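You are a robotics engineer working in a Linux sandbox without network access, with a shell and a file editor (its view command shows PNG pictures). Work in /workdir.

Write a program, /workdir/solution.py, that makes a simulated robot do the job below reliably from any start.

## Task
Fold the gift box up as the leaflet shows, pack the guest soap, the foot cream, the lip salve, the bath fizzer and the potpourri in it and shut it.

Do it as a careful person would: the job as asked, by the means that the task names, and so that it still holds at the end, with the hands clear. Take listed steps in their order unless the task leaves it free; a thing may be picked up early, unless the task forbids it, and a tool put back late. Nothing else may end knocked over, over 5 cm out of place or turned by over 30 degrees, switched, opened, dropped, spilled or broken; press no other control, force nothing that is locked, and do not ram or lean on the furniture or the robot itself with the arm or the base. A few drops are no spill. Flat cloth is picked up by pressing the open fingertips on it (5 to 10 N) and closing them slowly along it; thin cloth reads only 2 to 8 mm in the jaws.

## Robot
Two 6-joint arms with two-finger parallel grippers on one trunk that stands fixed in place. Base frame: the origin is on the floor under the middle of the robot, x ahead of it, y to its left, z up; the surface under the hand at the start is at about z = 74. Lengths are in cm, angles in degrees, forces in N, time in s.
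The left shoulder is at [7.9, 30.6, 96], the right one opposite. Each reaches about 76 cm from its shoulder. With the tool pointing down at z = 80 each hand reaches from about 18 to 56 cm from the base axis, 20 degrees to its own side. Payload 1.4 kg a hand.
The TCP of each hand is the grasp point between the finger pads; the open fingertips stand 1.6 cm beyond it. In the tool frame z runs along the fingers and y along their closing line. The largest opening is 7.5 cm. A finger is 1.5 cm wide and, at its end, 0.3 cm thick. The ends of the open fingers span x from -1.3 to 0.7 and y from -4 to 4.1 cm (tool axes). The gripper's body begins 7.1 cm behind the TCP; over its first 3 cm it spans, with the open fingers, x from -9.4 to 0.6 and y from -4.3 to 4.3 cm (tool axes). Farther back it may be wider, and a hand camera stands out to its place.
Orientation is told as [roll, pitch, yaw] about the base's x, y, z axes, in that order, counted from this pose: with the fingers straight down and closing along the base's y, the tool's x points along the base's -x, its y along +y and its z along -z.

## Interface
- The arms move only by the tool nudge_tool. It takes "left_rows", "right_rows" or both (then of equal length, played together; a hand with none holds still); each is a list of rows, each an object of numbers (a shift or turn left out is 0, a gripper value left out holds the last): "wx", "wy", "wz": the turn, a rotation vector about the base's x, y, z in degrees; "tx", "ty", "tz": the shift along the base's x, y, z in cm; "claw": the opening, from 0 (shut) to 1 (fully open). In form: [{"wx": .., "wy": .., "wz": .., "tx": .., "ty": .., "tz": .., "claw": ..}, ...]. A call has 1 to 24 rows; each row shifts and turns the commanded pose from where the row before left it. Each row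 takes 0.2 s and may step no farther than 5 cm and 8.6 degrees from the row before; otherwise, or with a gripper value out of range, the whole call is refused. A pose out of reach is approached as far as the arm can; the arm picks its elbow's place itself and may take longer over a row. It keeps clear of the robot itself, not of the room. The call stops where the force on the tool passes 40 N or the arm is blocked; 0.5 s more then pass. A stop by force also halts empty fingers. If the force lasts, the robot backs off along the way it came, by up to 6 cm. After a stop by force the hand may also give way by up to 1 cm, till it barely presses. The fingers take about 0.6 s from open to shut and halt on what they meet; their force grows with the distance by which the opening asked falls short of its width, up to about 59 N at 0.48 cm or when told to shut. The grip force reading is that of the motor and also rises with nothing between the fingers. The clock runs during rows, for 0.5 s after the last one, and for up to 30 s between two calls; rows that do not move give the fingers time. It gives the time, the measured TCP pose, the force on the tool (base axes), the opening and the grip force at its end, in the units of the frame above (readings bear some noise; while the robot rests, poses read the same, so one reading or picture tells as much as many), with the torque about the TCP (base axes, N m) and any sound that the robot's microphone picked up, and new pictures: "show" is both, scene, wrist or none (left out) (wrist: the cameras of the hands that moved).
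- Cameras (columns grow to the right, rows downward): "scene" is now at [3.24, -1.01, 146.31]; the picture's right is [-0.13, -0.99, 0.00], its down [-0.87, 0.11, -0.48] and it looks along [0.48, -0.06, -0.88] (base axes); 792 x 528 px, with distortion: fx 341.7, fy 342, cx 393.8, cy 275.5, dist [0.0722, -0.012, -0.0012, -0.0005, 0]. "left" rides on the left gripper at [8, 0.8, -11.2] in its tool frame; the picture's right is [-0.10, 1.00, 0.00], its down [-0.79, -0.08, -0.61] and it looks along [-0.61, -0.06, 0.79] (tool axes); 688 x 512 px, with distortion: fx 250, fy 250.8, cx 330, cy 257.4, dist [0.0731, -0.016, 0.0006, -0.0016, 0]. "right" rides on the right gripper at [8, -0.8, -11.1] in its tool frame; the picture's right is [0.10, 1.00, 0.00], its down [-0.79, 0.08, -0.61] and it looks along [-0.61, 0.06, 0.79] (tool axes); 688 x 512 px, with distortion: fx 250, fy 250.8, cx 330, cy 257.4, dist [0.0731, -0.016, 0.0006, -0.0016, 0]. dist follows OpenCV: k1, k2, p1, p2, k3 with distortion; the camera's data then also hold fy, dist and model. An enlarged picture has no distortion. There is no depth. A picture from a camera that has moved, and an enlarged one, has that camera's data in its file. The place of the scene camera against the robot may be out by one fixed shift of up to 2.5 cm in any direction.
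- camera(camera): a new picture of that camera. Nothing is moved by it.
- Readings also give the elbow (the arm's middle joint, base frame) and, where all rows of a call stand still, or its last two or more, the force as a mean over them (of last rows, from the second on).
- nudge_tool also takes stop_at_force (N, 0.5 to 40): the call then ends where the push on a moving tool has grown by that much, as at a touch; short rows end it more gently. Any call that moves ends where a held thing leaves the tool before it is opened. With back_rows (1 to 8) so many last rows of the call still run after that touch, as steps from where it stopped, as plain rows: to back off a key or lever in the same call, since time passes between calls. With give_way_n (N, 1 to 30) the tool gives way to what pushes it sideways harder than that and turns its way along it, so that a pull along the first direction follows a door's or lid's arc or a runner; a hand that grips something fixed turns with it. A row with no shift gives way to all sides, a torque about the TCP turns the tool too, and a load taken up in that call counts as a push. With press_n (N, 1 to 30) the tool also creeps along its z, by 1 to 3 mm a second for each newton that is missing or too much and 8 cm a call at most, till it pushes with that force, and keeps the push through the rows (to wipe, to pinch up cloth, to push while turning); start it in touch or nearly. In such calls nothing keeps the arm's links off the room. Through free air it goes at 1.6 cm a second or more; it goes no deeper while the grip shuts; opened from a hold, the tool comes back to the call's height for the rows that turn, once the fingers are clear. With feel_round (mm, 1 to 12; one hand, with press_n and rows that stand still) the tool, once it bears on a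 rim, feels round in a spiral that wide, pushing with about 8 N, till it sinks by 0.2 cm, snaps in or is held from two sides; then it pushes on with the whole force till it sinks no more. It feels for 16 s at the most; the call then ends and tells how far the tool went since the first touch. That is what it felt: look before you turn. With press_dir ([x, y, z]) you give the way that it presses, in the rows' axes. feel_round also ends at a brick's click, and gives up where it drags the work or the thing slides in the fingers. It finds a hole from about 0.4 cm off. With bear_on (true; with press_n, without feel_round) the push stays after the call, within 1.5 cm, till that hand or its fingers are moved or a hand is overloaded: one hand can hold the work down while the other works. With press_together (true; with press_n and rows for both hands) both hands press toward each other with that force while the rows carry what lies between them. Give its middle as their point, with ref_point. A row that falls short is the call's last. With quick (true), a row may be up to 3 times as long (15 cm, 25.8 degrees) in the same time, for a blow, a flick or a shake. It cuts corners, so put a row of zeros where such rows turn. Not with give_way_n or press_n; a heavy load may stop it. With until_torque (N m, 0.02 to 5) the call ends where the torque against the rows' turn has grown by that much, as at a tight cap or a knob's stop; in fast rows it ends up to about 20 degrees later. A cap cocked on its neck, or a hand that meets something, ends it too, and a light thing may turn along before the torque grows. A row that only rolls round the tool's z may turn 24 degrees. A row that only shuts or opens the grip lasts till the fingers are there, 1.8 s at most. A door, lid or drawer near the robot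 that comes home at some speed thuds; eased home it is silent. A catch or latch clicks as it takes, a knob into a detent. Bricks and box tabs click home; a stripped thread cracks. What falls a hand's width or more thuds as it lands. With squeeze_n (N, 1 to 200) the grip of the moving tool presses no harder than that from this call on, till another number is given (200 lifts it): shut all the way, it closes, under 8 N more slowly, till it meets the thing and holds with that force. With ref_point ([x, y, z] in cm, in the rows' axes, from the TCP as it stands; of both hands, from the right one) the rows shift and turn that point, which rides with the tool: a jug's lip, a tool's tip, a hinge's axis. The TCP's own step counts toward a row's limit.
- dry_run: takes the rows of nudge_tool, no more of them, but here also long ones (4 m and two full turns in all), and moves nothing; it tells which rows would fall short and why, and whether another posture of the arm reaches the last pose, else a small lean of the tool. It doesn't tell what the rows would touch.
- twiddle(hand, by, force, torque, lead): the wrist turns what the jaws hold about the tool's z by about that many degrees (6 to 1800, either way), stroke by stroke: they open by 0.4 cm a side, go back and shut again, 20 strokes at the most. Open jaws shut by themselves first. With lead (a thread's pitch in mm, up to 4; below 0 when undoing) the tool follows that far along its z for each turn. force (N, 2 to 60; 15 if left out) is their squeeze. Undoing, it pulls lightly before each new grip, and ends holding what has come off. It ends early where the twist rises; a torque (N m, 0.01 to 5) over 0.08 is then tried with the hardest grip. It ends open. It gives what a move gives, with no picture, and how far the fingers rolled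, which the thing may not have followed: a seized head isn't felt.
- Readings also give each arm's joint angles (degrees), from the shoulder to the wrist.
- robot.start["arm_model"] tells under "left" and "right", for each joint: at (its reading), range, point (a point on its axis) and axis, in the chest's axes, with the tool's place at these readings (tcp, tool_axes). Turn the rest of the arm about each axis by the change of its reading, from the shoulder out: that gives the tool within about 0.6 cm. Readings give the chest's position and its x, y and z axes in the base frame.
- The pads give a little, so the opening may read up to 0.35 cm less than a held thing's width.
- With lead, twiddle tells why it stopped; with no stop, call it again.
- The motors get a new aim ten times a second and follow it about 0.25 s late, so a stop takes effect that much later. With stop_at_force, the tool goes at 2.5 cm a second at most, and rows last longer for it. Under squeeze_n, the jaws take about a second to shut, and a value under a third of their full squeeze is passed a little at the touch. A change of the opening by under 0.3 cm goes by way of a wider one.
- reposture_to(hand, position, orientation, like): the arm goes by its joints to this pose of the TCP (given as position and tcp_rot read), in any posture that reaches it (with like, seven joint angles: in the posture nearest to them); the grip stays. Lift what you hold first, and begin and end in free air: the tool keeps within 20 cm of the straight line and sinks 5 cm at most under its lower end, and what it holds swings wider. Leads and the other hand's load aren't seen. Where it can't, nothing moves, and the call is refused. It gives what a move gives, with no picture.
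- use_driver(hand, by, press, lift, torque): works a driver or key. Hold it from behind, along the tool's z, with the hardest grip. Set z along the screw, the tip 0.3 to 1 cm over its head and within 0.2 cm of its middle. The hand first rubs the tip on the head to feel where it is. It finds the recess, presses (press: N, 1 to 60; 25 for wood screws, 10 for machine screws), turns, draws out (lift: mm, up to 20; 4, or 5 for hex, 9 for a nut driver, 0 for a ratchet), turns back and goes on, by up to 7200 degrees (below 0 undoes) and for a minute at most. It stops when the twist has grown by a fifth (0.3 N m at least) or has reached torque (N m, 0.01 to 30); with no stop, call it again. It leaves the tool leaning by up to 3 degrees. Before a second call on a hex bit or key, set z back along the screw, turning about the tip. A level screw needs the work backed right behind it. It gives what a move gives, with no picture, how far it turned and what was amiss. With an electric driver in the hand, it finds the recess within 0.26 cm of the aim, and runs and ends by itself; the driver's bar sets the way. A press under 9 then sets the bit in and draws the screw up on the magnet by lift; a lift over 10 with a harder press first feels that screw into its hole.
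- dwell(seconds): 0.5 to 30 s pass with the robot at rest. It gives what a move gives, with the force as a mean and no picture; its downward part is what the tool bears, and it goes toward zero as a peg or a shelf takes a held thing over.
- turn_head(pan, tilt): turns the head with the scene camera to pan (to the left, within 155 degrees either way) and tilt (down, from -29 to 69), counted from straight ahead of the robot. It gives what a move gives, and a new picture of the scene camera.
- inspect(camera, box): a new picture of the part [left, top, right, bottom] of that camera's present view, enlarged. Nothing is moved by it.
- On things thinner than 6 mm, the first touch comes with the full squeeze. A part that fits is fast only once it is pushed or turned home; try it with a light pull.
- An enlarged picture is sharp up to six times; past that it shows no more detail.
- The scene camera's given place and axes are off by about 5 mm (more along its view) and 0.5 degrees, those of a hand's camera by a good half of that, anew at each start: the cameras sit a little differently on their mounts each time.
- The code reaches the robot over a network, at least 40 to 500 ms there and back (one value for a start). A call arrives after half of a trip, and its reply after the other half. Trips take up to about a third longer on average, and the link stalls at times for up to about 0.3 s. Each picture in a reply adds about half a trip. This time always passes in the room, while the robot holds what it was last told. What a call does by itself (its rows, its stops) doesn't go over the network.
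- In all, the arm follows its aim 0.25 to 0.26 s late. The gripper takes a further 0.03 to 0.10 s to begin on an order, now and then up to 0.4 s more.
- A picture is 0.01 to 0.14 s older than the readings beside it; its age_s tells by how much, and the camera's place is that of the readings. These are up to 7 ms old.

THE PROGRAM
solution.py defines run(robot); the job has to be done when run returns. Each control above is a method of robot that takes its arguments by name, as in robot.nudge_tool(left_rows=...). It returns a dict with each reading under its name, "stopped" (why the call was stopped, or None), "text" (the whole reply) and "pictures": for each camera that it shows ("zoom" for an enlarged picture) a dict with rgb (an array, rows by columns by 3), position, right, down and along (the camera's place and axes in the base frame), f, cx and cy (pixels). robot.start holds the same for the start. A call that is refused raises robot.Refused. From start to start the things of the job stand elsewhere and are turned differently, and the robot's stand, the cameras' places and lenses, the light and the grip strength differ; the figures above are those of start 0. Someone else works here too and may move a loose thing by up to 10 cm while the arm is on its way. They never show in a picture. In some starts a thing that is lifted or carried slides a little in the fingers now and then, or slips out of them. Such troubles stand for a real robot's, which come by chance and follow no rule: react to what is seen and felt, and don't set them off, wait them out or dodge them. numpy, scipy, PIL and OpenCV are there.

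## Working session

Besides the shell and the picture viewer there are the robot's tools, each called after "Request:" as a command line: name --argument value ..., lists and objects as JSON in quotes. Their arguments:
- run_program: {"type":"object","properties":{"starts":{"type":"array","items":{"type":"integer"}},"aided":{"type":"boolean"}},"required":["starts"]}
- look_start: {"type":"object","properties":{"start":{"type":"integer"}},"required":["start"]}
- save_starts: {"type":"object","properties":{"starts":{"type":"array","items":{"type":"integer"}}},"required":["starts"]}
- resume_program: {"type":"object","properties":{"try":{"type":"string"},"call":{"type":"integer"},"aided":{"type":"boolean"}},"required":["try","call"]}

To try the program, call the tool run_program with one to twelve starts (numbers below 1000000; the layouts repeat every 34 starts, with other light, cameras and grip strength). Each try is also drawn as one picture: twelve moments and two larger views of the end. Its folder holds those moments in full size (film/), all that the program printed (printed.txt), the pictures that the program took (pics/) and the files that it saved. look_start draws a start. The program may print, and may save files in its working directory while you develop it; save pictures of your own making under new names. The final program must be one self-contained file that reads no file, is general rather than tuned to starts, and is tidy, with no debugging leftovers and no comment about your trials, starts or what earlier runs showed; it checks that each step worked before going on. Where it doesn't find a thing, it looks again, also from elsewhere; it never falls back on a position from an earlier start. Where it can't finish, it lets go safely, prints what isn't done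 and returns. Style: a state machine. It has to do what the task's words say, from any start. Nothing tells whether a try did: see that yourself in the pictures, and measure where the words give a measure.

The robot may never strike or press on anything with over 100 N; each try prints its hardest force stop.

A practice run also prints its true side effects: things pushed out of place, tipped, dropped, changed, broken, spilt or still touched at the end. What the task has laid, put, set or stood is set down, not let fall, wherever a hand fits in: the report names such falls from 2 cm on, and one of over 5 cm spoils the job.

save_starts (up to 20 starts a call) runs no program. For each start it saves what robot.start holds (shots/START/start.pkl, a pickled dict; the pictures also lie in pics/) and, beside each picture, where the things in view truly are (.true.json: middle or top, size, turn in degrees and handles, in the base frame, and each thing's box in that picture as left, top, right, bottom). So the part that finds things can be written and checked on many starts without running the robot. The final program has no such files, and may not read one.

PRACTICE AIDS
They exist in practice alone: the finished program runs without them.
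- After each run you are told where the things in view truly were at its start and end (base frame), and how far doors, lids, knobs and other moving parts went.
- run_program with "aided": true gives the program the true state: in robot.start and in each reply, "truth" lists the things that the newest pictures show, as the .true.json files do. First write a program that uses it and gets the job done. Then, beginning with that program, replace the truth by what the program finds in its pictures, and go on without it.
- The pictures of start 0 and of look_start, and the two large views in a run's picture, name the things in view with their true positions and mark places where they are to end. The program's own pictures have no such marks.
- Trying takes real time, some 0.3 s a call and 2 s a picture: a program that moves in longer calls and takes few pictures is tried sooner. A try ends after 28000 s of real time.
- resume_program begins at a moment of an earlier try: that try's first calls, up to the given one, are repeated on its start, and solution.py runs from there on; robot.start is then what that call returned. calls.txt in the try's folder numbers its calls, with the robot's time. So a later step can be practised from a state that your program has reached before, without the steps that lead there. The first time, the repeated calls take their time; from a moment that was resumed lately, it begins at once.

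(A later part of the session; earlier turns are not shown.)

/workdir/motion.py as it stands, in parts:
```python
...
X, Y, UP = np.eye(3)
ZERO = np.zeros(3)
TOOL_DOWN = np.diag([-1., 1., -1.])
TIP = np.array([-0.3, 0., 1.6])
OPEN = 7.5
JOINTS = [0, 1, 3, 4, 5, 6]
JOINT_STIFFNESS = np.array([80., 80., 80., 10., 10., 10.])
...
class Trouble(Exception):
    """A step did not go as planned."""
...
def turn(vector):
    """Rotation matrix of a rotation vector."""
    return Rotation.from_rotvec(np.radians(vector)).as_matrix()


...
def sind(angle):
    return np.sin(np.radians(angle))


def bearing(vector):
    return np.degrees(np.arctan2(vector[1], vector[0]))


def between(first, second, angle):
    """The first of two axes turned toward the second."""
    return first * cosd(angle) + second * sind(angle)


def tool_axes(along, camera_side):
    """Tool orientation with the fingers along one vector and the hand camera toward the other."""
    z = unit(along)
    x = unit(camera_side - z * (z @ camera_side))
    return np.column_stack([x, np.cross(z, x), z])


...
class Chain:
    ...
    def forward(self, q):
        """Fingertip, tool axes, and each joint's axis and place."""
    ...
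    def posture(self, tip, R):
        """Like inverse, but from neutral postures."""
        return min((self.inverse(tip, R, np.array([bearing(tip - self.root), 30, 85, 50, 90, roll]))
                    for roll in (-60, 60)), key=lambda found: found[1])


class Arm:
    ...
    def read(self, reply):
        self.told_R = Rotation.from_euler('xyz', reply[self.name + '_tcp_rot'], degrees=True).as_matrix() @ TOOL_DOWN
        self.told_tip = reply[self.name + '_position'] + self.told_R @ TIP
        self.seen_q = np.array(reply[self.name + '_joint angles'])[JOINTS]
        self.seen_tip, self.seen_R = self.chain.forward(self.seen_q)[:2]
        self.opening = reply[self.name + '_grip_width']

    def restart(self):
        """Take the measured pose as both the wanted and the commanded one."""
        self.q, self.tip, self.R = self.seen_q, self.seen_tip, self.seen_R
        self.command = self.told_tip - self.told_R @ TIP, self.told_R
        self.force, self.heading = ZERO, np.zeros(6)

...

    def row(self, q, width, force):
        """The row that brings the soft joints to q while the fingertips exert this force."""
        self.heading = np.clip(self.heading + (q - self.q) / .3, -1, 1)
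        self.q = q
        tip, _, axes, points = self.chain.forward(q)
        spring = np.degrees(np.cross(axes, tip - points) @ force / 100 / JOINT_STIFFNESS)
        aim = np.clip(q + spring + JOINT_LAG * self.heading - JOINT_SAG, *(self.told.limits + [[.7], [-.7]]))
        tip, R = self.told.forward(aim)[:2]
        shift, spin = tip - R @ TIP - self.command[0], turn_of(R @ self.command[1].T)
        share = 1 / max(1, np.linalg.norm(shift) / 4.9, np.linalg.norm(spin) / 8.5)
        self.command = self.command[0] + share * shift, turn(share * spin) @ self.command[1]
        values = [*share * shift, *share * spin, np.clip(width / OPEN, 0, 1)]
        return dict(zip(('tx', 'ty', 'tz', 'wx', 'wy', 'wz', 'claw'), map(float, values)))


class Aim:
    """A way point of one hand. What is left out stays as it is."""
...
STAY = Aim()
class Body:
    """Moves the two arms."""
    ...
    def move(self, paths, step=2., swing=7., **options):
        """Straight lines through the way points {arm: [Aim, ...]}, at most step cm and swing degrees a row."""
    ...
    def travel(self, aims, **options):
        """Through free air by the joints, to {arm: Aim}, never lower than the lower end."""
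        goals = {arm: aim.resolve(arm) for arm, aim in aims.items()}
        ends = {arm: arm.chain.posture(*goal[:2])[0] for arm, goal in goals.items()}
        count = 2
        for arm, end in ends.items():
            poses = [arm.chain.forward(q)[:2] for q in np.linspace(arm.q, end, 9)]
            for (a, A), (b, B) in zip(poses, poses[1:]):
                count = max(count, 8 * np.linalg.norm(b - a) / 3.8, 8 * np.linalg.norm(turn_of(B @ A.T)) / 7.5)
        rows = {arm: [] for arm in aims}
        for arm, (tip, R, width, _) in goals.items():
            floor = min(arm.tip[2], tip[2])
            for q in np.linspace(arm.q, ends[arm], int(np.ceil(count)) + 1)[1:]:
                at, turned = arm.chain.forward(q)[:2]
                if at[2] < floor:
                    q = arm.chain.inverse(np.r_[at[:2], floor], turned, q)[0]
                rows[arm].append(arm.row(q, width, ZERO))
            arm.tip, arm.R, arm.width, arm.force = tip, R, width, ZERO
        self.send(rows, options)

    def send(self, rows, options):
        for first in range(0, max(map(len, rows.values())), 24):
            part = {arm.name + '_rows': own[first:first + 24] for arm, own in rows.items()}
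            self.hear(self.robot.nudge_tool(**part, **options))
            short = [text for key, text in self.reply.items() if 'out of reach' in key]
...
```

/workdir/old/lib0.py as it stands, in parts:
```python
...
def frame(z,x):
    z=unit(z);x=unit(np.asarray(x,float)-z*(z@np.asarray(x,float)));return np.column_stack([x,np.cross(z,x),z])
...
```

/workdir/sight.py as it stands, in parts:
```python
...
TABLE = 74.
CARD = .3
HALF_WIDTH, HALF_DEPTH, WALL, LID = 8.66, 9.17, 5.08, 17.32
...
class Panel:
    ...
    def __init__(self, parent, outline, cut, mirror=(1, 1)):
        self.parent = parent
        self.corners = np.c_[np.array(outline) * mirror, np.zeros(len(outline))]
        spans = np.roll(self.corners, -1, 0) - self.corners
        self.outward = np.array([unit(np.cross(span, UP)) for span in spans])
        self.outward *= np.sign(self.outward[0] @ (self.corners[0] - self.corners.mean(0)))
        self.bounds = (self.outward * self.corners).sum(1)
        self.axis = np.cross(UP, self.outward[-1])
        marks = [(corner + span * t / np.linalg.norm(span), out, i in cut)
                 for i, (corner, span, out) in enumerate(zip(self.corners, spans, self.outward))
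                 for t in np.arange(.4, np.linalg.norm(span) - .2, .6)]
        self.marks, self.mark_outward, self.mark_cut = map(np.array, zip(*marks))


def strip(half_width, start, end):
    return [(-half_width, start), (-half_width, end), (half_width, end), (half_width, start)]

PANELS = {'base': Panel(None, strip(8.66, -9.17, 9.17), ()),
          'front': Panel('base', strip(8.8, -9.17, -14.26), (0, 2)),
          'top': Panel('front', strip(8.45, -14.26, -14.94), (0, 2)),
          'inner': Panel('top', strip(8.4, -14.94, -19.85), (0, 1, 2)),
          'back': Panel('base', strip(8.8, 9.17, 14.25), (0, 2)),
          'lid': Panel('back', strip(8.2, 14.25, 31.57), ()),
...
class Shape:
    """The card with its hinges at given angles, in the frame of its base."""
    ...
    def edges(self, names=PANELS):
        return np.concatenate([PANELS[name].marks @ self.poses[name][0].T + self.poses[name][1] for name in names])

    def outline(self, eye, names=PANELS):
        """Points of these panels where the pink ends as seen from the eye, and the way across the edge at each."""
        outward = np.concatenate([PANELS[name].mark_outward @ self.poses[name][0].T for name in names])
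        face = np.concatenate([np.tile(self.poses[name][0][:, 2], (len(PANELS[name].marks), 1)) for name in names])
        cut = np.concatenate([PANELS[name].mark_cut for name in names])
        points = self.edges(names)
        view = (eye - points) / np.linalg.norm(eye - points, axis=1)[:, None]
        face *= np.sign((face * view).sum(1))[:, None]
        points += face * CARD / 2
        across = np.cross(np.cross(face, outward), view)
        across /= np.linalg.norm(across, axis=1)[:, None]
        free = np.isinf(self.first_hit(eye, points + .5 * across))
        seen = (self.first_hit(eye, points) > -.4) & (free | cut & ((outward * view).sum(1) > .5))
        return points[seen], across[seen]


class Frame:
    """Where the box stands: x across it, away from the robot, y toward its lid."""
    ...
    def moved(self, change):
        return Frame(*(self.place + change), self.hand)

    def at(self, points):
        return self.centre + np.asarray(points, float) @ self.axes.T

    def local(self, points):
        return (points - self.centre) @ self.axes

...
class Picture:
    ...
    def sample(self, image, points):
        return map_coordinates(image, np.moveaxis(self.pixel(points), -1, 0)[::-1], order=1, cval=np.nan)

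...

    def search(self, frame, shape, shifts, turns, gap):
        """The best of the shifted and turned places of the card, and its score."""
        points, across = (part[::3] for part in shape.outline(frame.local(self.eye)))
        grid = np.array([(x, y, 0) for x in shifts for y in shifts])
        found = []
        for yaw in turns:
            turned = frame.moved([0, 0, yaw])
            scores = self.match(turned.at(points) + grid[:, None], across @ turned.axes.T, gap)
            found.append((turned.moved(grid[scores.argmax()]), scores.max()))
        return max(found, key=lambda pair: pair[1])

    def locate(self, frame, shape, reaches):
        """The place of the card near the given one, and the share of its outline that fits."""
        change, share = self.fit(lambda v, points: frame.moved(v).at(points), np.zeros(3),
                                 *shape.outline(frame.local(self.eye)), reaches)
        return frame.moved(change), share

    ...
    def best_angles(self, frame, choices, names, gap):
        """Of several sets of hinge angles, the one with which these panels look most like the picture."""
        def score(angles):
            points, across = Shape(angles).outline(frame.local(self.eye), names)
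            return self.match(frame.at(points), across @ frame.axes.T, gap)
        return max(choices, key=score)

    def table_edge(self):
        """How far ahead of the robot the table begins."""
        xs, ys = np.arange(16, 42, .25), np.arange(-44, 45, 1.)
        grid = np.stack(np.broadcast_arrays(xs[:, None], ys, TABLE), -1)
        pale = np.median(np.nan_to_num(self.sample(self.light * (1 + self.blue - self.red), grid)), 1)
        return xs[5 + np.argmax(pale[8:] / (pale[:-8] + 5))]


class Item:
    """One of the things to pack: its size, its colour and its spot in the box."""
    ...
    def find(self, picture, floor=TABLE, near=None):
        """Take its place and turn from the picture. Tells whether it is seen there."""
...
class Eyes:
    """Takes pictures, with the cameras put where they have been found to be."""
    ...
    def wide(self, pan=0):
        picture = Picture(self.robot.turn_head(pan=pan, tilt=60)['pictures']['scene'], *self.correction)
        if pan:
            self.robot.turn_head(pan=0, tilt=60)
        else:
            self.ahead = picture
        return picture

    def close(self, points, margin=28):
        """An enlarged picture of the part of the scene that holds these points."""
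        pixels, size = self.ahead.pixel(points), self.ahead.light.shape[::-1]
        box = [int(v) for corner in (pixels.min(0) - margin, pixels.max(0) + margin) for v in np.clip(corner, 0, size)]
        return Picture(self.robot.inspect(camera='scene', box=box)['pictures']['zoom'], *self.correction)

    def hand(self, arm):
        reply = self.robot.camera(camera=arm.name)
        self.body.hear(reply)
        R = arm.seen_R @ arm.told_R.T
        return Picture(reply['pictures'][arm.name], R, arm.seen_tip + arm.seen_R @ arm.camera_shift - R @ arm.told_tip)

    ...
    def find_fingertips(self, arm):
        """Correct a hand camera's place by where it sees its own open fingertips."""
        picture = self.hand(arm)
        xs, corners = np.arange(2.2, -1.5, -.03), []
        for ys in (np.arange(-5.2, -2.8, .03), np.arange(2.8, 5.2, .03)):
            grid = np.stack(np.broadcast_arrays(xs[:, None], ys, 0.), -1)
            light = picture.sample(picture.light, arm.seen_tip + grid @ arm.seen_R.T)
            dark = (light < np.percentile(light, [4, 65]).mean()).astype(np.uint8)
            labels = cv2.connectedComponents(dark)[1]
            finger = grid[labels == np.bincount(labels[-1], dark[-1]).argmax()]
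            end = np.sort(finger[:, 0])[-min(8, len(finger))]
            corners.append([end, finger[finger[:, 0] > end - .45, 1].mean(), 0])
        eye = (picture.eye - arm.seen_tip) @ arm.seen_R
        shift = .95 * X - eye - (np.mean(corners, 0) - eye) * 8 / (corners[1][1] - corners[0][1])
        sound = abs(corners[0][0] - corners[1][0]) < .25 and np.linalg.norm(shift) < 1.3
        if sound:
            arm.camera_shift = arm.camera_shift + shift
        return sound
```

View /workdir/pics/m.png

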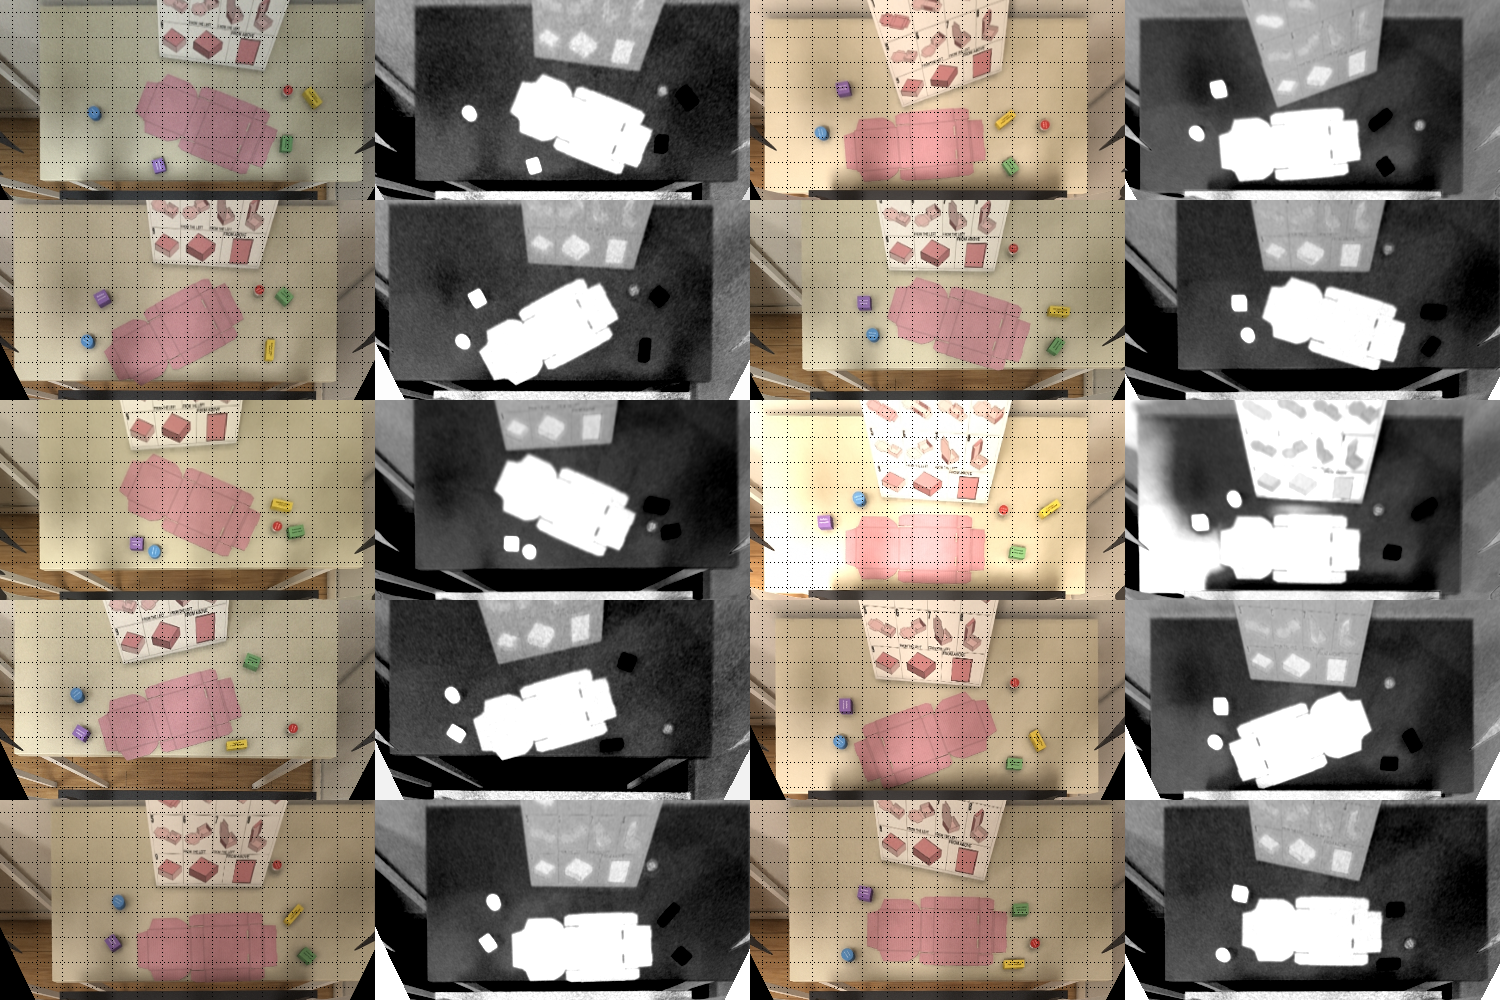

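```bash
cd /workdir
python3 - <<'E'
s=open('motion.py').read()
s=s.replace('''    def row(self, q, width, force):''','''    def reaches(self, tip, R):
        """Whether the hand gets there with some reach to spare, clear of the robot's trunk."""
        if (tip + R @ CAMERA)[0] < TRUNK + 1 or (tip - 14 * R[:, 2])[0] < TRUNK + 4:
            return False
        tip = tip + 1.5 * self.outward(tip)
        return np.linalg.norm((tip - 20 * R[:, 2] - self.chain.root)[:2]) < 56 and self.chain.posture(tip, R)[1] < .06

    def row(self, q, width, force):''')
s=s.replace('''OPEN = 7.5
''','''CAMERA = np.array([8.3, 0., -12.8])
OPEN = 7.5
TRUNK = 19.5
''')
s=s.replace('''            arm.tip, arm.R, arm.width, arm.force = tip, R, width, ZERO
        self.send(rows, options)
''','''            arm.tip, arm.R, arm.width, arm.force = tip, R, width, ZERO
        self.send(rows, options)
        for arm in aims:
            if np.linalg.norm(arm.seen_tip - arm.chain.forward(arm.q)[0]) > 1.5 or abs(arm.seen_q - arm.q).max() > 4:
                arm.restart()
                self.move({arm: [Aim(*goals[arm][:2])]})
''')
open('motion.py','w').write(s)
E
cat > bench.py <<'E'
from sight import *


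# ---------------------------------------------------------------- the bench

TRAY = [name for name in PANELS if name.endswith(('base', 'side', 'ear', 'front', 'top', 'inner'))]


class Bench:
    """What is known of the things on the table, and the moves and looks that all steps share."""

    def __init__(self, robot):
        self.robot, self.body = robot, Body(robot)
        self.eyes = Eyes(self.body)
        self.move, self.travel, self.wait = self.body.move, self.body.travel, self.body.wait
        self.box = self.edge = self.fore = self.aft = self.picture = None
        self.angles = dict.fromkeys(PANELS, 0)
        self.items = [Item('potpourri', (5, 4.5, 2), (.02, .3), (.08, 1), (4.3, 4.7), X),
                      Item('bath fizzer', (4.8, 4.8, 2), (-1, -.07), (.02, 1), (-4.4, 4.6)),
                      Item('lip salve', (4.2, 4.2, 1.7), (.27, 1), (-.2, .1), (-1, -.1), top_only=True),
                      Item('guest soap', (5.8, 4, 2), (-1, -.06), (-1, -.08), (4.8, -3.3), Y),
                      Item('foot cream', (7.8, 3, 2), (-.03, .16), (-1, -.28), (-2.8, -4.9), X)]

    def station(self, x, y=0):
        """The box standing square at x, and by y toward the side of its lid."""
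        return Frame(x, y * self.box.hand, 0, self.box.hand)

    def stands_at(self, goal, reach, swing):
        off = self.box.place - goal.place
        return np.hypot(*off[:2]) < reach and abs(off[2]) < swing

    def look(self):
        """Find the box again; where that fails, look wider."""
        shape = Shape(self.angles)
        names = TRAY if self.angles['back'] else PANELS
        for spread, margin in ((3, 28), (12, 70)):
            self.picture = self.eyes.close(self.box.at(shape.edges()), margin)
            steps = np.arange(-spread, spread + .1, .75)
            box = self.picture.search(self.box, shape, steps, 3 * steps, .6, names)[0]
            box, share = self.picture.locate(box, shape, (1, .5, .3), names)
            if share > .35:
                self.box = box
                return
        raise Trouble('the box is not to be seen')

    def measure(self, hinge, low, high):
        """Take a hinge's angle from the last look."""
        names = [hinge]
        for name, panel in PANELS.items():
            if panel.parent in names:
                names.append(name)
        for choices, gap in ((lambda: np.arange(low, high + 1, 4), .35), (lambda: self.angles[hinge] + np.arange(-5, 6), .15)):
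            self.angles = self.picture.best_angles(self.box, [{**self.angles, hinge: angle} for angle in choices()], names, gap)
        return self.angles[hinge]

    def rise(self, arm, height):
        """Ease off and lift the hand to at least this height over the table."""
        self.move({arm: [Aim(force=ZERO), Aim(arm.tip + max(0, TABLE + height - arm.tip[2]) * UP)]}, step=2.5)

    def park(self, *arms):
        self.travel({arm: Aim([29, 38 * arm.side, 98], TOOL_DOWN) for arm in arms})

    def leaning(self, arm, tips, least, spins=(0,)):
        """The most upright tool axes, leaning straight outward at the first point, that reach the points."""
        outward = arm.outward(tips[0])
        for lean in range(least, 46, 5):
            R = tool_axes(between(-UP, outward, lean), -outward)
            if all(arm.reaches(tip, turn(UP * spin) @ R) for tip, spin in zip(tips, spins)):
                return R
        raise Trouble('the box is out of reach')

    def press(self, arm, point, R, width, force):
        """Set the fingertips on the flat card and bear down."""
        point = point + UP * (CARD - .9 * R[2, 0])
        self.travel({arm: Aim(point + 8 * UP, R, width)}, squeeze_n=200)
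        self.move({arm: [Aim(point + UP)]})
        self.move({arm: [Aim(point), Aim(force=force)]}, step=.4)

    def hold(self, arm, x, y, lean, brace=ZERO):
        """Hold the box down with shut fingers."""
        point = self.box.at([x, y, 0])
        self.press(arm, point, self.leaning(arm, [point], lean), 0, self.box.axes @ brace - 15 * UP)

    def carry(self, arm, goal):
        """Slide the box, which goes with this hand, to the goal."""
        spin = turn(UP * (goal.place - self.box.place)[2])
        self.move({arm: [Aim(goal.centre + spin @ (arm.tip - self.box.centre), spin @ arm.R), STAY]}, step=.8, swing=2.5)
        self.box = goal

    def grip(self, arm, aim, low, high):
        """Bring the open jaws over the card and shut them on it."""
        self.move({arm: [aim, STAY, Aim(width=0), STAY, STAY]}, step=1.5, squeeze_n=200)
        if not low < arm.opening < high:
            raise Trouble('the card is not in the jaws')

    def release(self, arm, width=3, distance=8):
        """Ease off, open the jaws and draw them back off the card."""
        self.move({arm: [Aim(force=ZERO), Aim(width=width), STAY, STAY, Aim(arm.tip - distance * arm.R[:, 2])]})
E
cat > packing.py <<'E'
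from bench import *


# ---------------------------------------------------------------- the things to pack

GRIP_HEIGHT = .35


class Grip:
    """A way to hold an item: the fingers lean toward the heading, and the jaws close across it."""

    def __init__(self, item, across, lean):
        self.item, self.across, self.lean = item, across, lean
        self.width = item.size[1 if across % 180 == 0 else 0]
        self.rise = UP * (GRIP_HEIGHT + .9 * sind(lean))

    def axes(self, heading):
        way = between(X, Y, heading)
        return tool_axes(between(-UP, way, self.lean), -way)

    def hand_room(self, spots, heading, opening, obstacles):
        """For each spot, how far the nearest obstacle is from the fingers and the camera."""
        points = (obstacles - (spots + self.rise)[:, None]) @ self.axes(heading)
        x, y, height = points[..., 0], abs(points[..., 1]), -points[..., 2]
        fingers = np.maximum.reduce([-height, x - .95, (-1 - .9 * height - x) * .74,
                                     y - np.minimum(opening / 2 + .3 + .025 * height ** 2, 4.8)])
        return np.minimum(fingers, np.linalg.norm(points - CAMERA, axis=-1) - 2.8).min(1)

    def item_room(self, spots, heading, obstacles):
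        """For each spot, how far the nearest obstacle is from the item."""
        points = ((obstacles - spots[:, None]) @ turn(UP * (heading - self.across)))[..., :2]
        if self.item.round:
            return np.linalg.norm(points, axis=-1).min(1) - self.width / 2
        return (abs(points) - self.item.size[:2] / 2).max(-1).min(1)


class Packing(Bench):
    """Finds, picks up and sets down the five items."""

    def seek(self, item):
        """Look for an item where it was, then with the arms out of the way and the head turned."""
        if item.centre is not None and self.spot_in(item, self.eyes.close(item.centre[None], 65), item.centre):
            return
        self.stand_back()
        if not any(self.spot_in(item, self.eyes.wide(pan)) for pan in (0, 25, -25)):
            raise Trouble(f'the {item.name} is not to be seen')

    def stand_back(self):
        self.travel({arm: Aim([21, 45 * arm.side, 100], turn(UP * 45 * arm.side) @ TOOL_DOWN, OPEN) for arm in self.body.arms})

    def spot_in(self, item, picture, near=None):
        found = item.find(picture, TABLE, near)
        if found and self.over_base(item.centre):
            item.find(picture, TABLE + CARD, near)
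        return found

    def over_base(self, point):
        return abs(self.box.local(point)[:2]).max() < HALF_WIDTH

    def is_packed(self, item):
        rim = self.box.local(item.rim())
        return abs(rim[:, 0]).max() < 7.6 and -7.3 < rim[:, 1].min() and rim[:, 1].max() < 8

    def obstacles(self, item):
        """Points on the other items and on those parts of the card that stand up."""
        card = self.box.at(Shape(self.angles).surface())
        others = [other.centre + (other.rim() - other.centre) * share + UP * z
                  for other in self.items if other is not item for share, z in ((1, 1), (1, other.size[2]), (.5, other.size[2]))]
        return np.concatenate([card[card[:, 2] > TABLE + 1], *others])

    def plan(self, arm, item, spots, costs, lengthwise, leans, room):
        """The best grip, its heading, and the spot and heading for setting down, or None."""
        obstacles, picks = self.obstacles(item), []
        acrosses = [0] if item.round else [0, 180] if item.size[0] > 6.2 else [0, 90, 180, 270]
        for across, lean in itertools.product(acrosses, leans):
            grip = Grip(item, across, lean)
            for skew in range(0, 360, 15) if item.round else (0, -12, 12, -24, 24):
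                heading = item.yaw + across + skew
                straight = between(X, Y, heading) @ arm.outward(item.centre)
                free = grip.hand_room(item.centre[None], heading, grip.width + 1.6, obstacles)[0]
                if straight > -.3 and free > -.4:
                    cost = lean / 60 - straight / 2 - min(free, 1.2) + grip.width / 5 + (0 if item.round else abs(skew) / 15)
                    picks.append((cost, heading, grip))
        settings = {}
        for _, heading, grip in sorted(picks, key=lambda pick: pick[0]):
            if arm.reaches(item.centre + grip.rise, grip.axes(heading)):
                if grip not in settings:
                    settings[grip] = self.setting(arm, grip, spots, costs, lengthwise, room, obstacles)
                if settings[grip]:
                    return grip, heading, *settings[grip]
        return None

    def setting(self, arm, grip, spots, costs, lengthwise, room, obstacles):
        """The best spot and heading for setting an item down from this grip, or None."""
        obstacles = obstacles[((obstacles > spots.min(0) - 18) & (obstacles < spots.max(0) + 18)).all(1)]
        obstacles = np.vstack([obstacles, ZERO])
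        headings = np.arange(0, 360, 15) if lengthwise is None else bearing(lengthwise) + grip.across + np.array([0, 180])
        choices = []
        for heading in headings:
            straight = between(X, Y, heading) @ arm.outward(spots.mean(0))
            if straight > (.6 if lengthwise is None else -.2):
                free = np.minimum(grip.item_room(spots, heading, obstacles[obstacles[:, 2] < TABLE + 9]),
                                  grip.hand_room(spots, heading, grip.width + .6, obstacles))
                choices += [(cost - min(gap, room) - straight, heading, spot)
                            for spot, cost, gap in zip(spots, costs, free) if gap > room / 3 - .3]
        for _, heading, spot in sorted(choices, key=lambda choice: choice[0])[:150]:
            if arm.reaches(spot + grip.rise, grip.axes(heading)):
                return spot, heading
        return None

    def transfer(self, arm, grip, heading, spot, last_heading):
        """Pick an item up and set it down. Tells whether it was still where it had been seen."""
        item, seen, yaw = grip.item, grip.item.centre, grip.item.yaw
        obstacles = self.obstacles(item)
        opening = grip.width + 1.6
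        opening = min(OPEN, opening + np.clip(grip.hand_room(seen[None], heading, opening, obstacles)[0], -.6, 1.6))
        self.fly(arm, seen + 8 * UP, grip.axes(heading), opening, obstacles)
        if not self.spot_in(item, self.eyes.hand(arm), seen):
            item.centre = None
            return False
        spin = 0 if item.round else (item.yaw - yaw + 45) % 90 - 45
        if np.linalg.norm(item.centre - seen) > 2 or abs(spin) > 12:
            return False
        tip, R = item.centre + grip.rise, grip.axes(heading + spin)
        self.move({arm: [Aim(tip + 6 * UP, R), Aim(tip + 2.5 * UP)]})
        self.move({arm: [Aim(tip), STAY, Aim(width=0)] + 5 * [STAY]}, step=.7, squeeze_n=20)
        if not -.7 < arm.opening - grip.width < 1:
            raise Trouble(f'the {item.name} is not in the jaws')
        self.move({arm: [Aim(tip + 2 * UP)]}, step=1)
        tip, R = spot + grip.rise, grip.axes(last_heading)
        self.fly(arm, tip + UP * (7 if self.over_base(spot) else 2), R, 0, obstacles)
        slide = ZERO
        if grip.lean <= 25 and item.find(self.eyes.hand(arm), arm.seen_tip[2] - grip.rise[2], arm.seen_tip):
            way = between(X, Y, last_heading)
            slide = way * np.clip((item.centre - arm.seen_tip) @ way, -2, 2)
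        tip = tip - slide
        self.move({arm: [Aim(arm.tip - slide), Aim(tip + 1.5 * UP)]}, step=1.2)
        self.move({arm: [Aim(tip), Aim(force=-2 * UP), STAY, Aim(force=ZERO)]}, step=.4)
        self.move({arm: [Aim(width=arm.opening + 1.1), STAY, STAY, STAY, Aim(tip + 3 * UP)]}, step=1)
        item.centre, item.yaw = spot, last_heading - grip.across
        self.rise(arm, 9)
        return True

    def fly(self, arm, tip, R, width, obstacles):
        """Travel to a pose no higher than it takes to clear what lies on the way."""
        poses = [arm.chain.forward(q)[:2] for q in np.linspace(arm.q, arm.chain.posture(tip, R)[0], 14)]
        tops = [obstacles[np.linalg.norm((obstacles - at - turned @ part)[:, :2], axis=1) < 6.5, 2].max(initial=TABLE)
                - (turned @ part)[2] + below for at, turned in poses[1:-1] for part, below in ((ZERO, 2.4), (CAMERA, 4))]
        level = max(tops)
        if arm.tip[2] < level:
            self.move({arm: [Aim(np.r_[arm.tip[:2], level])]})
        self.travel({arm: Aim(np.r_[tip[:2], max(level, tip[2])], R, width)})
        if tip[2] < level:
            self.move({arm: [Aim(tip)]})

    def set_aside(self, arm, item, spots):
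        """Move an item to the nearest free one of these spots on the table."""
        costs = np.linalg.norm(spots - item.centre, axis=1) / 15
        plan = len(spots) and self.plan(arm, item, spots, costs, None, (0, 10, 20, 25, 30, 35, 40, 45), 3.5)
        if not plan:
            raise Trouble(f'no way to move the {item.name}')
        return self.transfer(arm, *plan)

    def plan_packing(self, item):
        spots = grid(np.arange(-6, 6.1, .5), np.arange(-6, 6.1, .5), 0) + item.spot % .5
        half = item.size[:2] / 2 if item.lengthwise is not Y else item.size[1::-1] / 2
        spots = spots[(abs(spots[:, :2] - [0, .3]) + half < 6.95).all(1)]
        lengthwise = None if item.round else self.box.axes @ item.lengthwise
        return self.plan(self.fore, item, self.box.at(spots), np.linalg.norm(spots - item.spot, axis=1) * .6,
                         lengthwise, (10, 15, 20, 25), .8)
E
python3 - <<'E'
s=open('/workdir/motion.py').read()
s=s.replace('''def tool_axes(''','''def grid(xs, ys, z):
    return np.array([(x, y, z) for x in xs for y in ys], float)


def tool_axes(''')
open('/workdir/motion.py','w').write(s)
s=open('/workdir/sight.py').read()
s=s.replace('''        self.marks, self.mark_outward, self.mark_cut = map(np.array, zip(*marks))
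''','''        self.marks, self.mark_outward, self.mark_cut = map(np.array, zip(*marks))
        low, high = self.corners.min(0), self.corners.max(0)
        inside = grid(np.arange(low[0] + .8, high[0], 1.3), np.arange(low[1] + .8, high[1], 1.3), 0).reshape(-1, 3)
        self.surface = np.vstack([self.marks[::2], inside[(inside @ self.outward.T <= self.bounds).all(1)]])
''')
s=s.replace('''    def outline(self, eye, names=PANELS):''','''    def surface(self):
        return np.concatenate([PANELS[name].surface @ R.T + shift for name, (R, shift) in self.poses.items()])

    def outline(self, eye, names=PANELS):''')
s=s.replace('''    def search(self, frame, shape, shifts, turns, gap):''','''    def search(self, frame, shape, shifts, turns, gap, names=PANELS):''')
s=s.replace('''shape.outline(frame.local(self.eye)))
        grid = np.array([(x, y, 0) for x in shifts for y in shifts])
''','''shape.outline(frame.local(self.eye), names))
        shifts = grid(shifts, shifts, 0)
''').replace("turned.at(points) + grid[:, None]","turned.at(points) + shifts[:, None]").replace("turned.moved(grid[scores.argmax()])","turned.moved(shifts[scores.argmax()])")
s=s.replace("def locate(self, frame, shape, reaches):","def locate(self, frame, shape, reaches, names=PANELS):").replace("*shape.outline(frame.local(self.eye)), reaches)","*shape.outline(frame.local(self.eye), names), reaches)")
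s=s.replace('''        grid = np.stack(np.broadcast_arrays(xs[:, None], ys, TABLE), -1)
        pale = np.median(np.nan_to_num(self.sample(self.light * (1 + self.blue - self.red), grid)), 1)''','''        points = grid(xs, ys, TABLE).reshape(len(xs), -1, 3)
        pale = np.median(np.nan_to_num(self.sample(self.light * (1 + self.blue - self.red), points)), 1)''')
s=s.replace('''            grid = np.stack(np.broadcast_arrays(xs[:, None], ys, 0.), -1)
            light = picture.sample(picture.light, arm.seen_tip + grid @ arm.seen_R.T)''','''            points = grid(xs, ys, 0).reshape(len(xs), -1, 3)
            light = picture.sample(picture.light, arm.seen_tip + points @ arm.seen_R.T)''').replace("finger = grid[labels","finger = points[labels")
open('/workdir/sight.py','w').write(s)
E
cat runs/048_start35/solution.py; cut -c1-190 runs/033_start35/log.txt
```

```text
import sys; sys.path.insert(0,'/workdir')
from steps import *
import pickle
def run(robot):
    b=DBody(robot);L,R=b.left,b.right;out=[]
    home=lambda a:Aim([21,45*a.side,100],turn(UP*45*a.side)@TOOL_DOWN)
    b.travel({a:home(a) for a in b.arms})
    r0=robot.turn_head(pan=0,tilt=60);b.upd(r0);b.cam=r0['pictures']['scene']
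    z0=b.zoom(b.box().at(0,8,0),360)
    for a in b.arms:
        s=a.side
        for p,z,x in (([38,12*s,92],[0,0,-1],[-1,s,0]),([38,5*s,82],[0,0,-1],[-1,s,0]),([38,5*s,82],[.5,-.5*s,-1],[-1,s,0]),([38,9*s,82],[0,0,-1],[-1,0,0]),([38,9*s,82],[.2,-.7*s,-1],[-1,0,0]),([47,10*s,82],[0,0,-1],[0,s,0]),([30,5*s,82],[0,-.3*s,-1],[0,s,0]),([38,5*s,82],[0,0,-1],[-1,s,0])):
            b.travel({a:Aim(p,tool_axes(z,x),0)},show='wrist')
            out.append((a.name,b.reply,b.zoom(p,120)))
        b.travel({a:home(a)})
    pickle.dump((r0,z0,out),open('out.pkl','wb'))
[7] 130 r:[-5.9 -4. 3.5] e[1. 0. 0.4] r[1 -2 0] F[-6 -2 4] w0.00 g40 box[36.4, 2.0, 74.1]2 Ls=132 Rs=71 Lfe=-1 Lbe=-1
[9] 150 r:[-5.2 -4.1 2.6] e[0.9 -0.1 0.4] r[0 -2 -1] F[-9 -1 13] w0.00 g41 box[36.4, 2.0, 74.1]2 Ls=147 Rs=71 Lfe=-29 Lbe=-29
[10] rest r:[-10.7 -4.1 10. ] e[-0.1 -0.1 0.6] r[0 0 0] F[1 -1 -3] w0.00 g40 box[36.4, 2.0, 74.1]2 Ls=87 Rs=71 Lfe=-13 Lbe=-13 Rw=1
[18] 130 l:[6.3 4.3 2.8] e[-0.6 0.3 -0.2] r[1 0 1] F[10 -3 2] w0.00 g35 box[36.6, 2.1, 74.1]2 Ls=87 Rs=135 Lfe=-13 Rfe=-1 Rbe=-1
[20] 150 l:[5.3 4.5 2. ] e[-0.8 0.5 -0.2] r[1 0 0] F[9 0 10] w0.00 g35 box[36.6, 2.1, 74.1]3 Ls=87 Rs=146 Lfe=-13 Rfe=-28 Rbe=-28
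[21] rest l:[10.4 4.2 9.3] e[-0.3 0.2 -0.1] r[1 0 1] F[-3 1 -2] w0.00 g36 box[36.6, 2.1, 74.1]3 Ls=87 Rs=87 Lfe=-13 Rfe=-12 Rbe=-12
[24] grip l:[8.6 12.6 2.9] e[-0.1 0.1 -0.3] r[1 -1 0] F[2 -3 0] w0.20 g52 box[36.6, 2.1, 74.1]3 Ls=87 Lfe=-13 Rfe=-12 Rbe=-1 Rw=1
[27] top l:[6.8 4.7 3.5] e[-0.4 -0.8 0.3] r[-3 1 -1] F[3 -2 -1] w0.23 g52 box[36.6, 2.1, 74.3]3 t1 Ls=87 Rs=88 Lfe=-13 Rfe=-12 Rbe=151 fw=2 bw=-2
[28] rest l:[4.6 9.1 9.3] e[-0.5 0.3 0. ] r[1 1 0] F[0 2 -2] w2.50 g0 box[36.6, 2.1, 74.1]3 Ls=87 Rs=87 Lfe=-13 Rfe=-12 Rbe=87 fw=1
[30] grip l:[-7.6 11.6 3.4] e[0.2 0.1 0.2] r[-1 0 1] F[-4 2 1] w0.20 g52 box[36.6, 2.2, 74.2]3 Ls=90 Lfe=-13 Rfe=-12 Lbe=22 fw=1 Lw=1
[32] top l:[-7.3 4.8 3.4] e[0.2 -1.4 0.2] r[-3 -1 1] F[2 -3 0] w0.20 g51 box[36.9, 2.2, 74.2]2 t1 Ls=90 Lfe=-13 Rfe=-12 Lbe=154 Rbe=86 fw=1 bw=-1
[33] rest l:[-6.4 9. 9.3] e[-0.4 0.2 0.1] r[1 1 1] F[1 0 -3] w2.50 g0 box[36.9, 2.2, 74.1]2 Ls=88 Rs=87 Lfe=-13 Rfe=-12 Lbe=88 fw=1
[41] grip r:[9. -12.3 3.5] e[0.3 0.2 0.4] r[0 -1 0] F[7 2 -1] w0.23 g52 box[37.4, 1.8, 74.1]2 Ls=87 Rs=89 Lbe=88 Rbe=86
[43] top r:[7.3 -5.4 3.8] e[0.3 0.2 0.7] r[2 0 -1] F[0 -1 -1] w0.23 g52 box[37.4, 1.8, 74.2]2 Ls=87 Rs=89 Rfe=152 Lbe=88 Rbe=86
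[44] rest r:[5.2 -9. 9.4] e[0.1 -0.1 0.2] r[0 0 -1] F[-1 0 -2] w2.52 g0 box[37.4, 1.8, 74.1]2 Ls=87 Rs=87 Rfe=88 Lbe=88 Rbe=86
[46] grip r:[-7.6 -11.6 3.5] e[0.2 -0.1 0.3] r[0 0 0] F[-3 -2 -1] w0.20 g52 box[37.6, 1.8, 74.2]2 Ls=90 Rs=87 Lfe=19 Lbe=88 Rbe=86
[48] top r:[-6.6 -5.6 3.4] e[0.8 0.7 0.2] r[4 0 -2] F[5 2 -2] w0.20 g51 box[37.9, 1.6, 74.2]4 Ls=90 Rs=87 Lfe=147 Rfe=88 Lbe=88 Rbe=86
[49] rest r:[-5.9 -9.2 9.4] e[0.1 -0.3 0.2] r[-1 0 -1] F[0 -1 -2] w2.52 g0 box[37.9, 1.6, 74.1]4 Ls=88 Rs=87 Lfe=84 Rfe=88 Lbe=88 Rbe=86
[51] ears done box[37.9, 1.6, 74.1]4 Ls=88 Rs=87 Lfe=84 Rfe=88 Lbe=88 Rbe=86
[55] touch r:[-0.4 -15.4 0.5] e[0.3 -0. 0. ] r[1 -1 -1] F[-1 -6 0] w7.50 g0 box[37.9, 1.6, 74.1]4 Ls=88 Lfe=84 Rfe=88 Lbe=88 Rbe=86
[56] rocked r:[0.4 -14.8 3.6] e[0.4 -1.1 0.3] r[-3 -1 -1] F[1 -7 -3] w7.50 g0 box[37.9, 1.6, 74.1]4 Ls=88 Lfe=84 Rfe=88 Lbe=88 Rbe=86 fw=8 top=7 in=6
[57] 50 r:[0.3 -12.9 8.6] e[0.3 0.1 0.7] r[0 -1 0] F[-2 -5 -2] w4.05 g2 box[37.9, 1.6, 74.1]4 Ls=88 Lfe=84 Rfe=88 Lbe=88 Rbe=86 fw=38 top=15 in=12
[58] 88 r:[0.3 -6.6 10.7] e[0.2 0.5 0.6] r[1 -1 0] F[-4 -5 -1] w3.02 g0 box[37.9, 1.6, 74.1]4 Ls=86 Lfe=89 Rfe=89 Lbe=88 Rbe=86 fw=84 top=10 in=7
[59] 30 r:[0.2 -4.4 9.2] e[0.2 1. 0.6] r[2 -1 0] F[-5 -6 2] w4.05 g2 box[37.9, 1.6, 74.1]4 Ls=86 Lfe=90 Rfe=90 Lbe=88 Rbe=86 fw=90 top=16 in=11
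[60] 60 r:[0.2 -3.6 7.7] e[0.2 0.4 0.4] r[1 -1 0] F[-5 -6 4] w4.05 g1 box[37.9, 1.6, 74.1]4 Ls=86 Lfe=91 Rfe=90 Lbe=88 Rbe=86 fw=90 top=38 in=13
[62] 90 r:[0.2 -3.1 5. ] e[0.2 0.3 -0.4] r[1 -1 0] F[1 0 6] w4.03 g0 box[37.9, 1.6, 74.1]4 Rs=89 Lfe=92 Rfe=90 Lbe=88 Rbe=86 fw=89 top=89 in=10
[64] rest r:[0. -11.7 13.4] e[0. -0.1 0.3] r[0 0 0] F[-1 -1 -2] w4.03 g0 box[37.9, 1.6, 74.1]4 Ls=88 Rs=87 Lfe=85 Lbe=88 Rbe=86 fw=50 top=51 in=2
[65] a r:[0.3 -11.4 7.3] e[0.3 0.2 0.6] r[0 -1 0] F[0 -1 -1] w4.92 g0 box[37.9, 1.6, 74.1]4 Ls=87 Lfe=87 Rfe=88 Lbe=88 Rbe=86 fw=68 top=54 in=2
[66] b r:[0.3 -8.3 6.2] e[0.3 0.3 0.3] r[1 -1 -1] F[-5 -4 2] w4.92 g0 box[37.9, 1.6, 74.1]4 Ls=87 Lfe=90 Rfe=89 Lbe=88 Rbe=86 fw=88 top=67 in=3
[67] c r:[0.3 -8.1 4.6] e[0.3 -0.3 -0. ] r[-1 -1 0] F[0 -1 5] w4.92 g0 box[37.9, 1.6, 74.1]4 Ls=89 Lfe=91 Rfe=90 Lbe=88 Rbe=86 fw=88 top=92 in=8
[68] d r:[0.2 -7.8 3.6] e[0.2 -0.3 0. ] r[-1 0 0] F[2 0 7] w4.25 g1 box[37.9, 1.6, 74.1]4 Ls=90 Lfe=91 Rfe=90 Lbe=88 Rbe=86 fw=89 top=98 in=26
[70] e r:[-0. -7.5 2. ] e[-0. 0.3 -0.6] r[1 0 0] F[-1 1 4] w3.42 g1 box[37.9, 1.6, 74.1]4 Ls=90 Lfe=90 Rfe=90 Lbe=88 Rbe=86 fw=89 top=98 in=47
[71] f r:[-0.1 -7.7 1.7] e[-0.1 0.5 -0.4] r[1 0 0] F[-5 -2 3] w2.38 g2 box[37.9, 1.6, 74.1]4 Ls=90 Lfe=90 Rfe=90 Lbe=88 Rbe=86 fw=89 top=97 in=61
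[72] g r:[0. -8.4 1.8] e[0. 0.4 0.1] r[1 0 0] F[2 2 3] w0.85 g52 box[37.9, 1.6, 74.1]4 Ls=90 Lfe=90 Rfe=90 Lbe=88 Rbe=86 fw=90 top=72 in=108
[73] g r:[0.1 -8.4 1.8] e[0.1 0.4 0.1] r[1 0 0] F[5 3 3] w0.85 g52 box[37.9, 1.6, 74.1]4 Ls=90 Lfe=90 Rfe=90 Lbe=88 Rbe=86 fw=90 top=72 in=108
[74] h r:[0.1 -9.1 11.7] e[0.1 -0.3 0. ] r[0 0 0] F[3 2 0] w4.05 g0 box[37.9, 1.6, 74.1]4 Ls=90 Rs=89 Lfe=90 Lbe=88 Rbe=86 fw=90 top=76 in=103
[77] end box[37.8, 1.6, 74.1]4 Lfe=90 Lbe=86 Rbe=86 top=77 Lw=1 Rw=1
```

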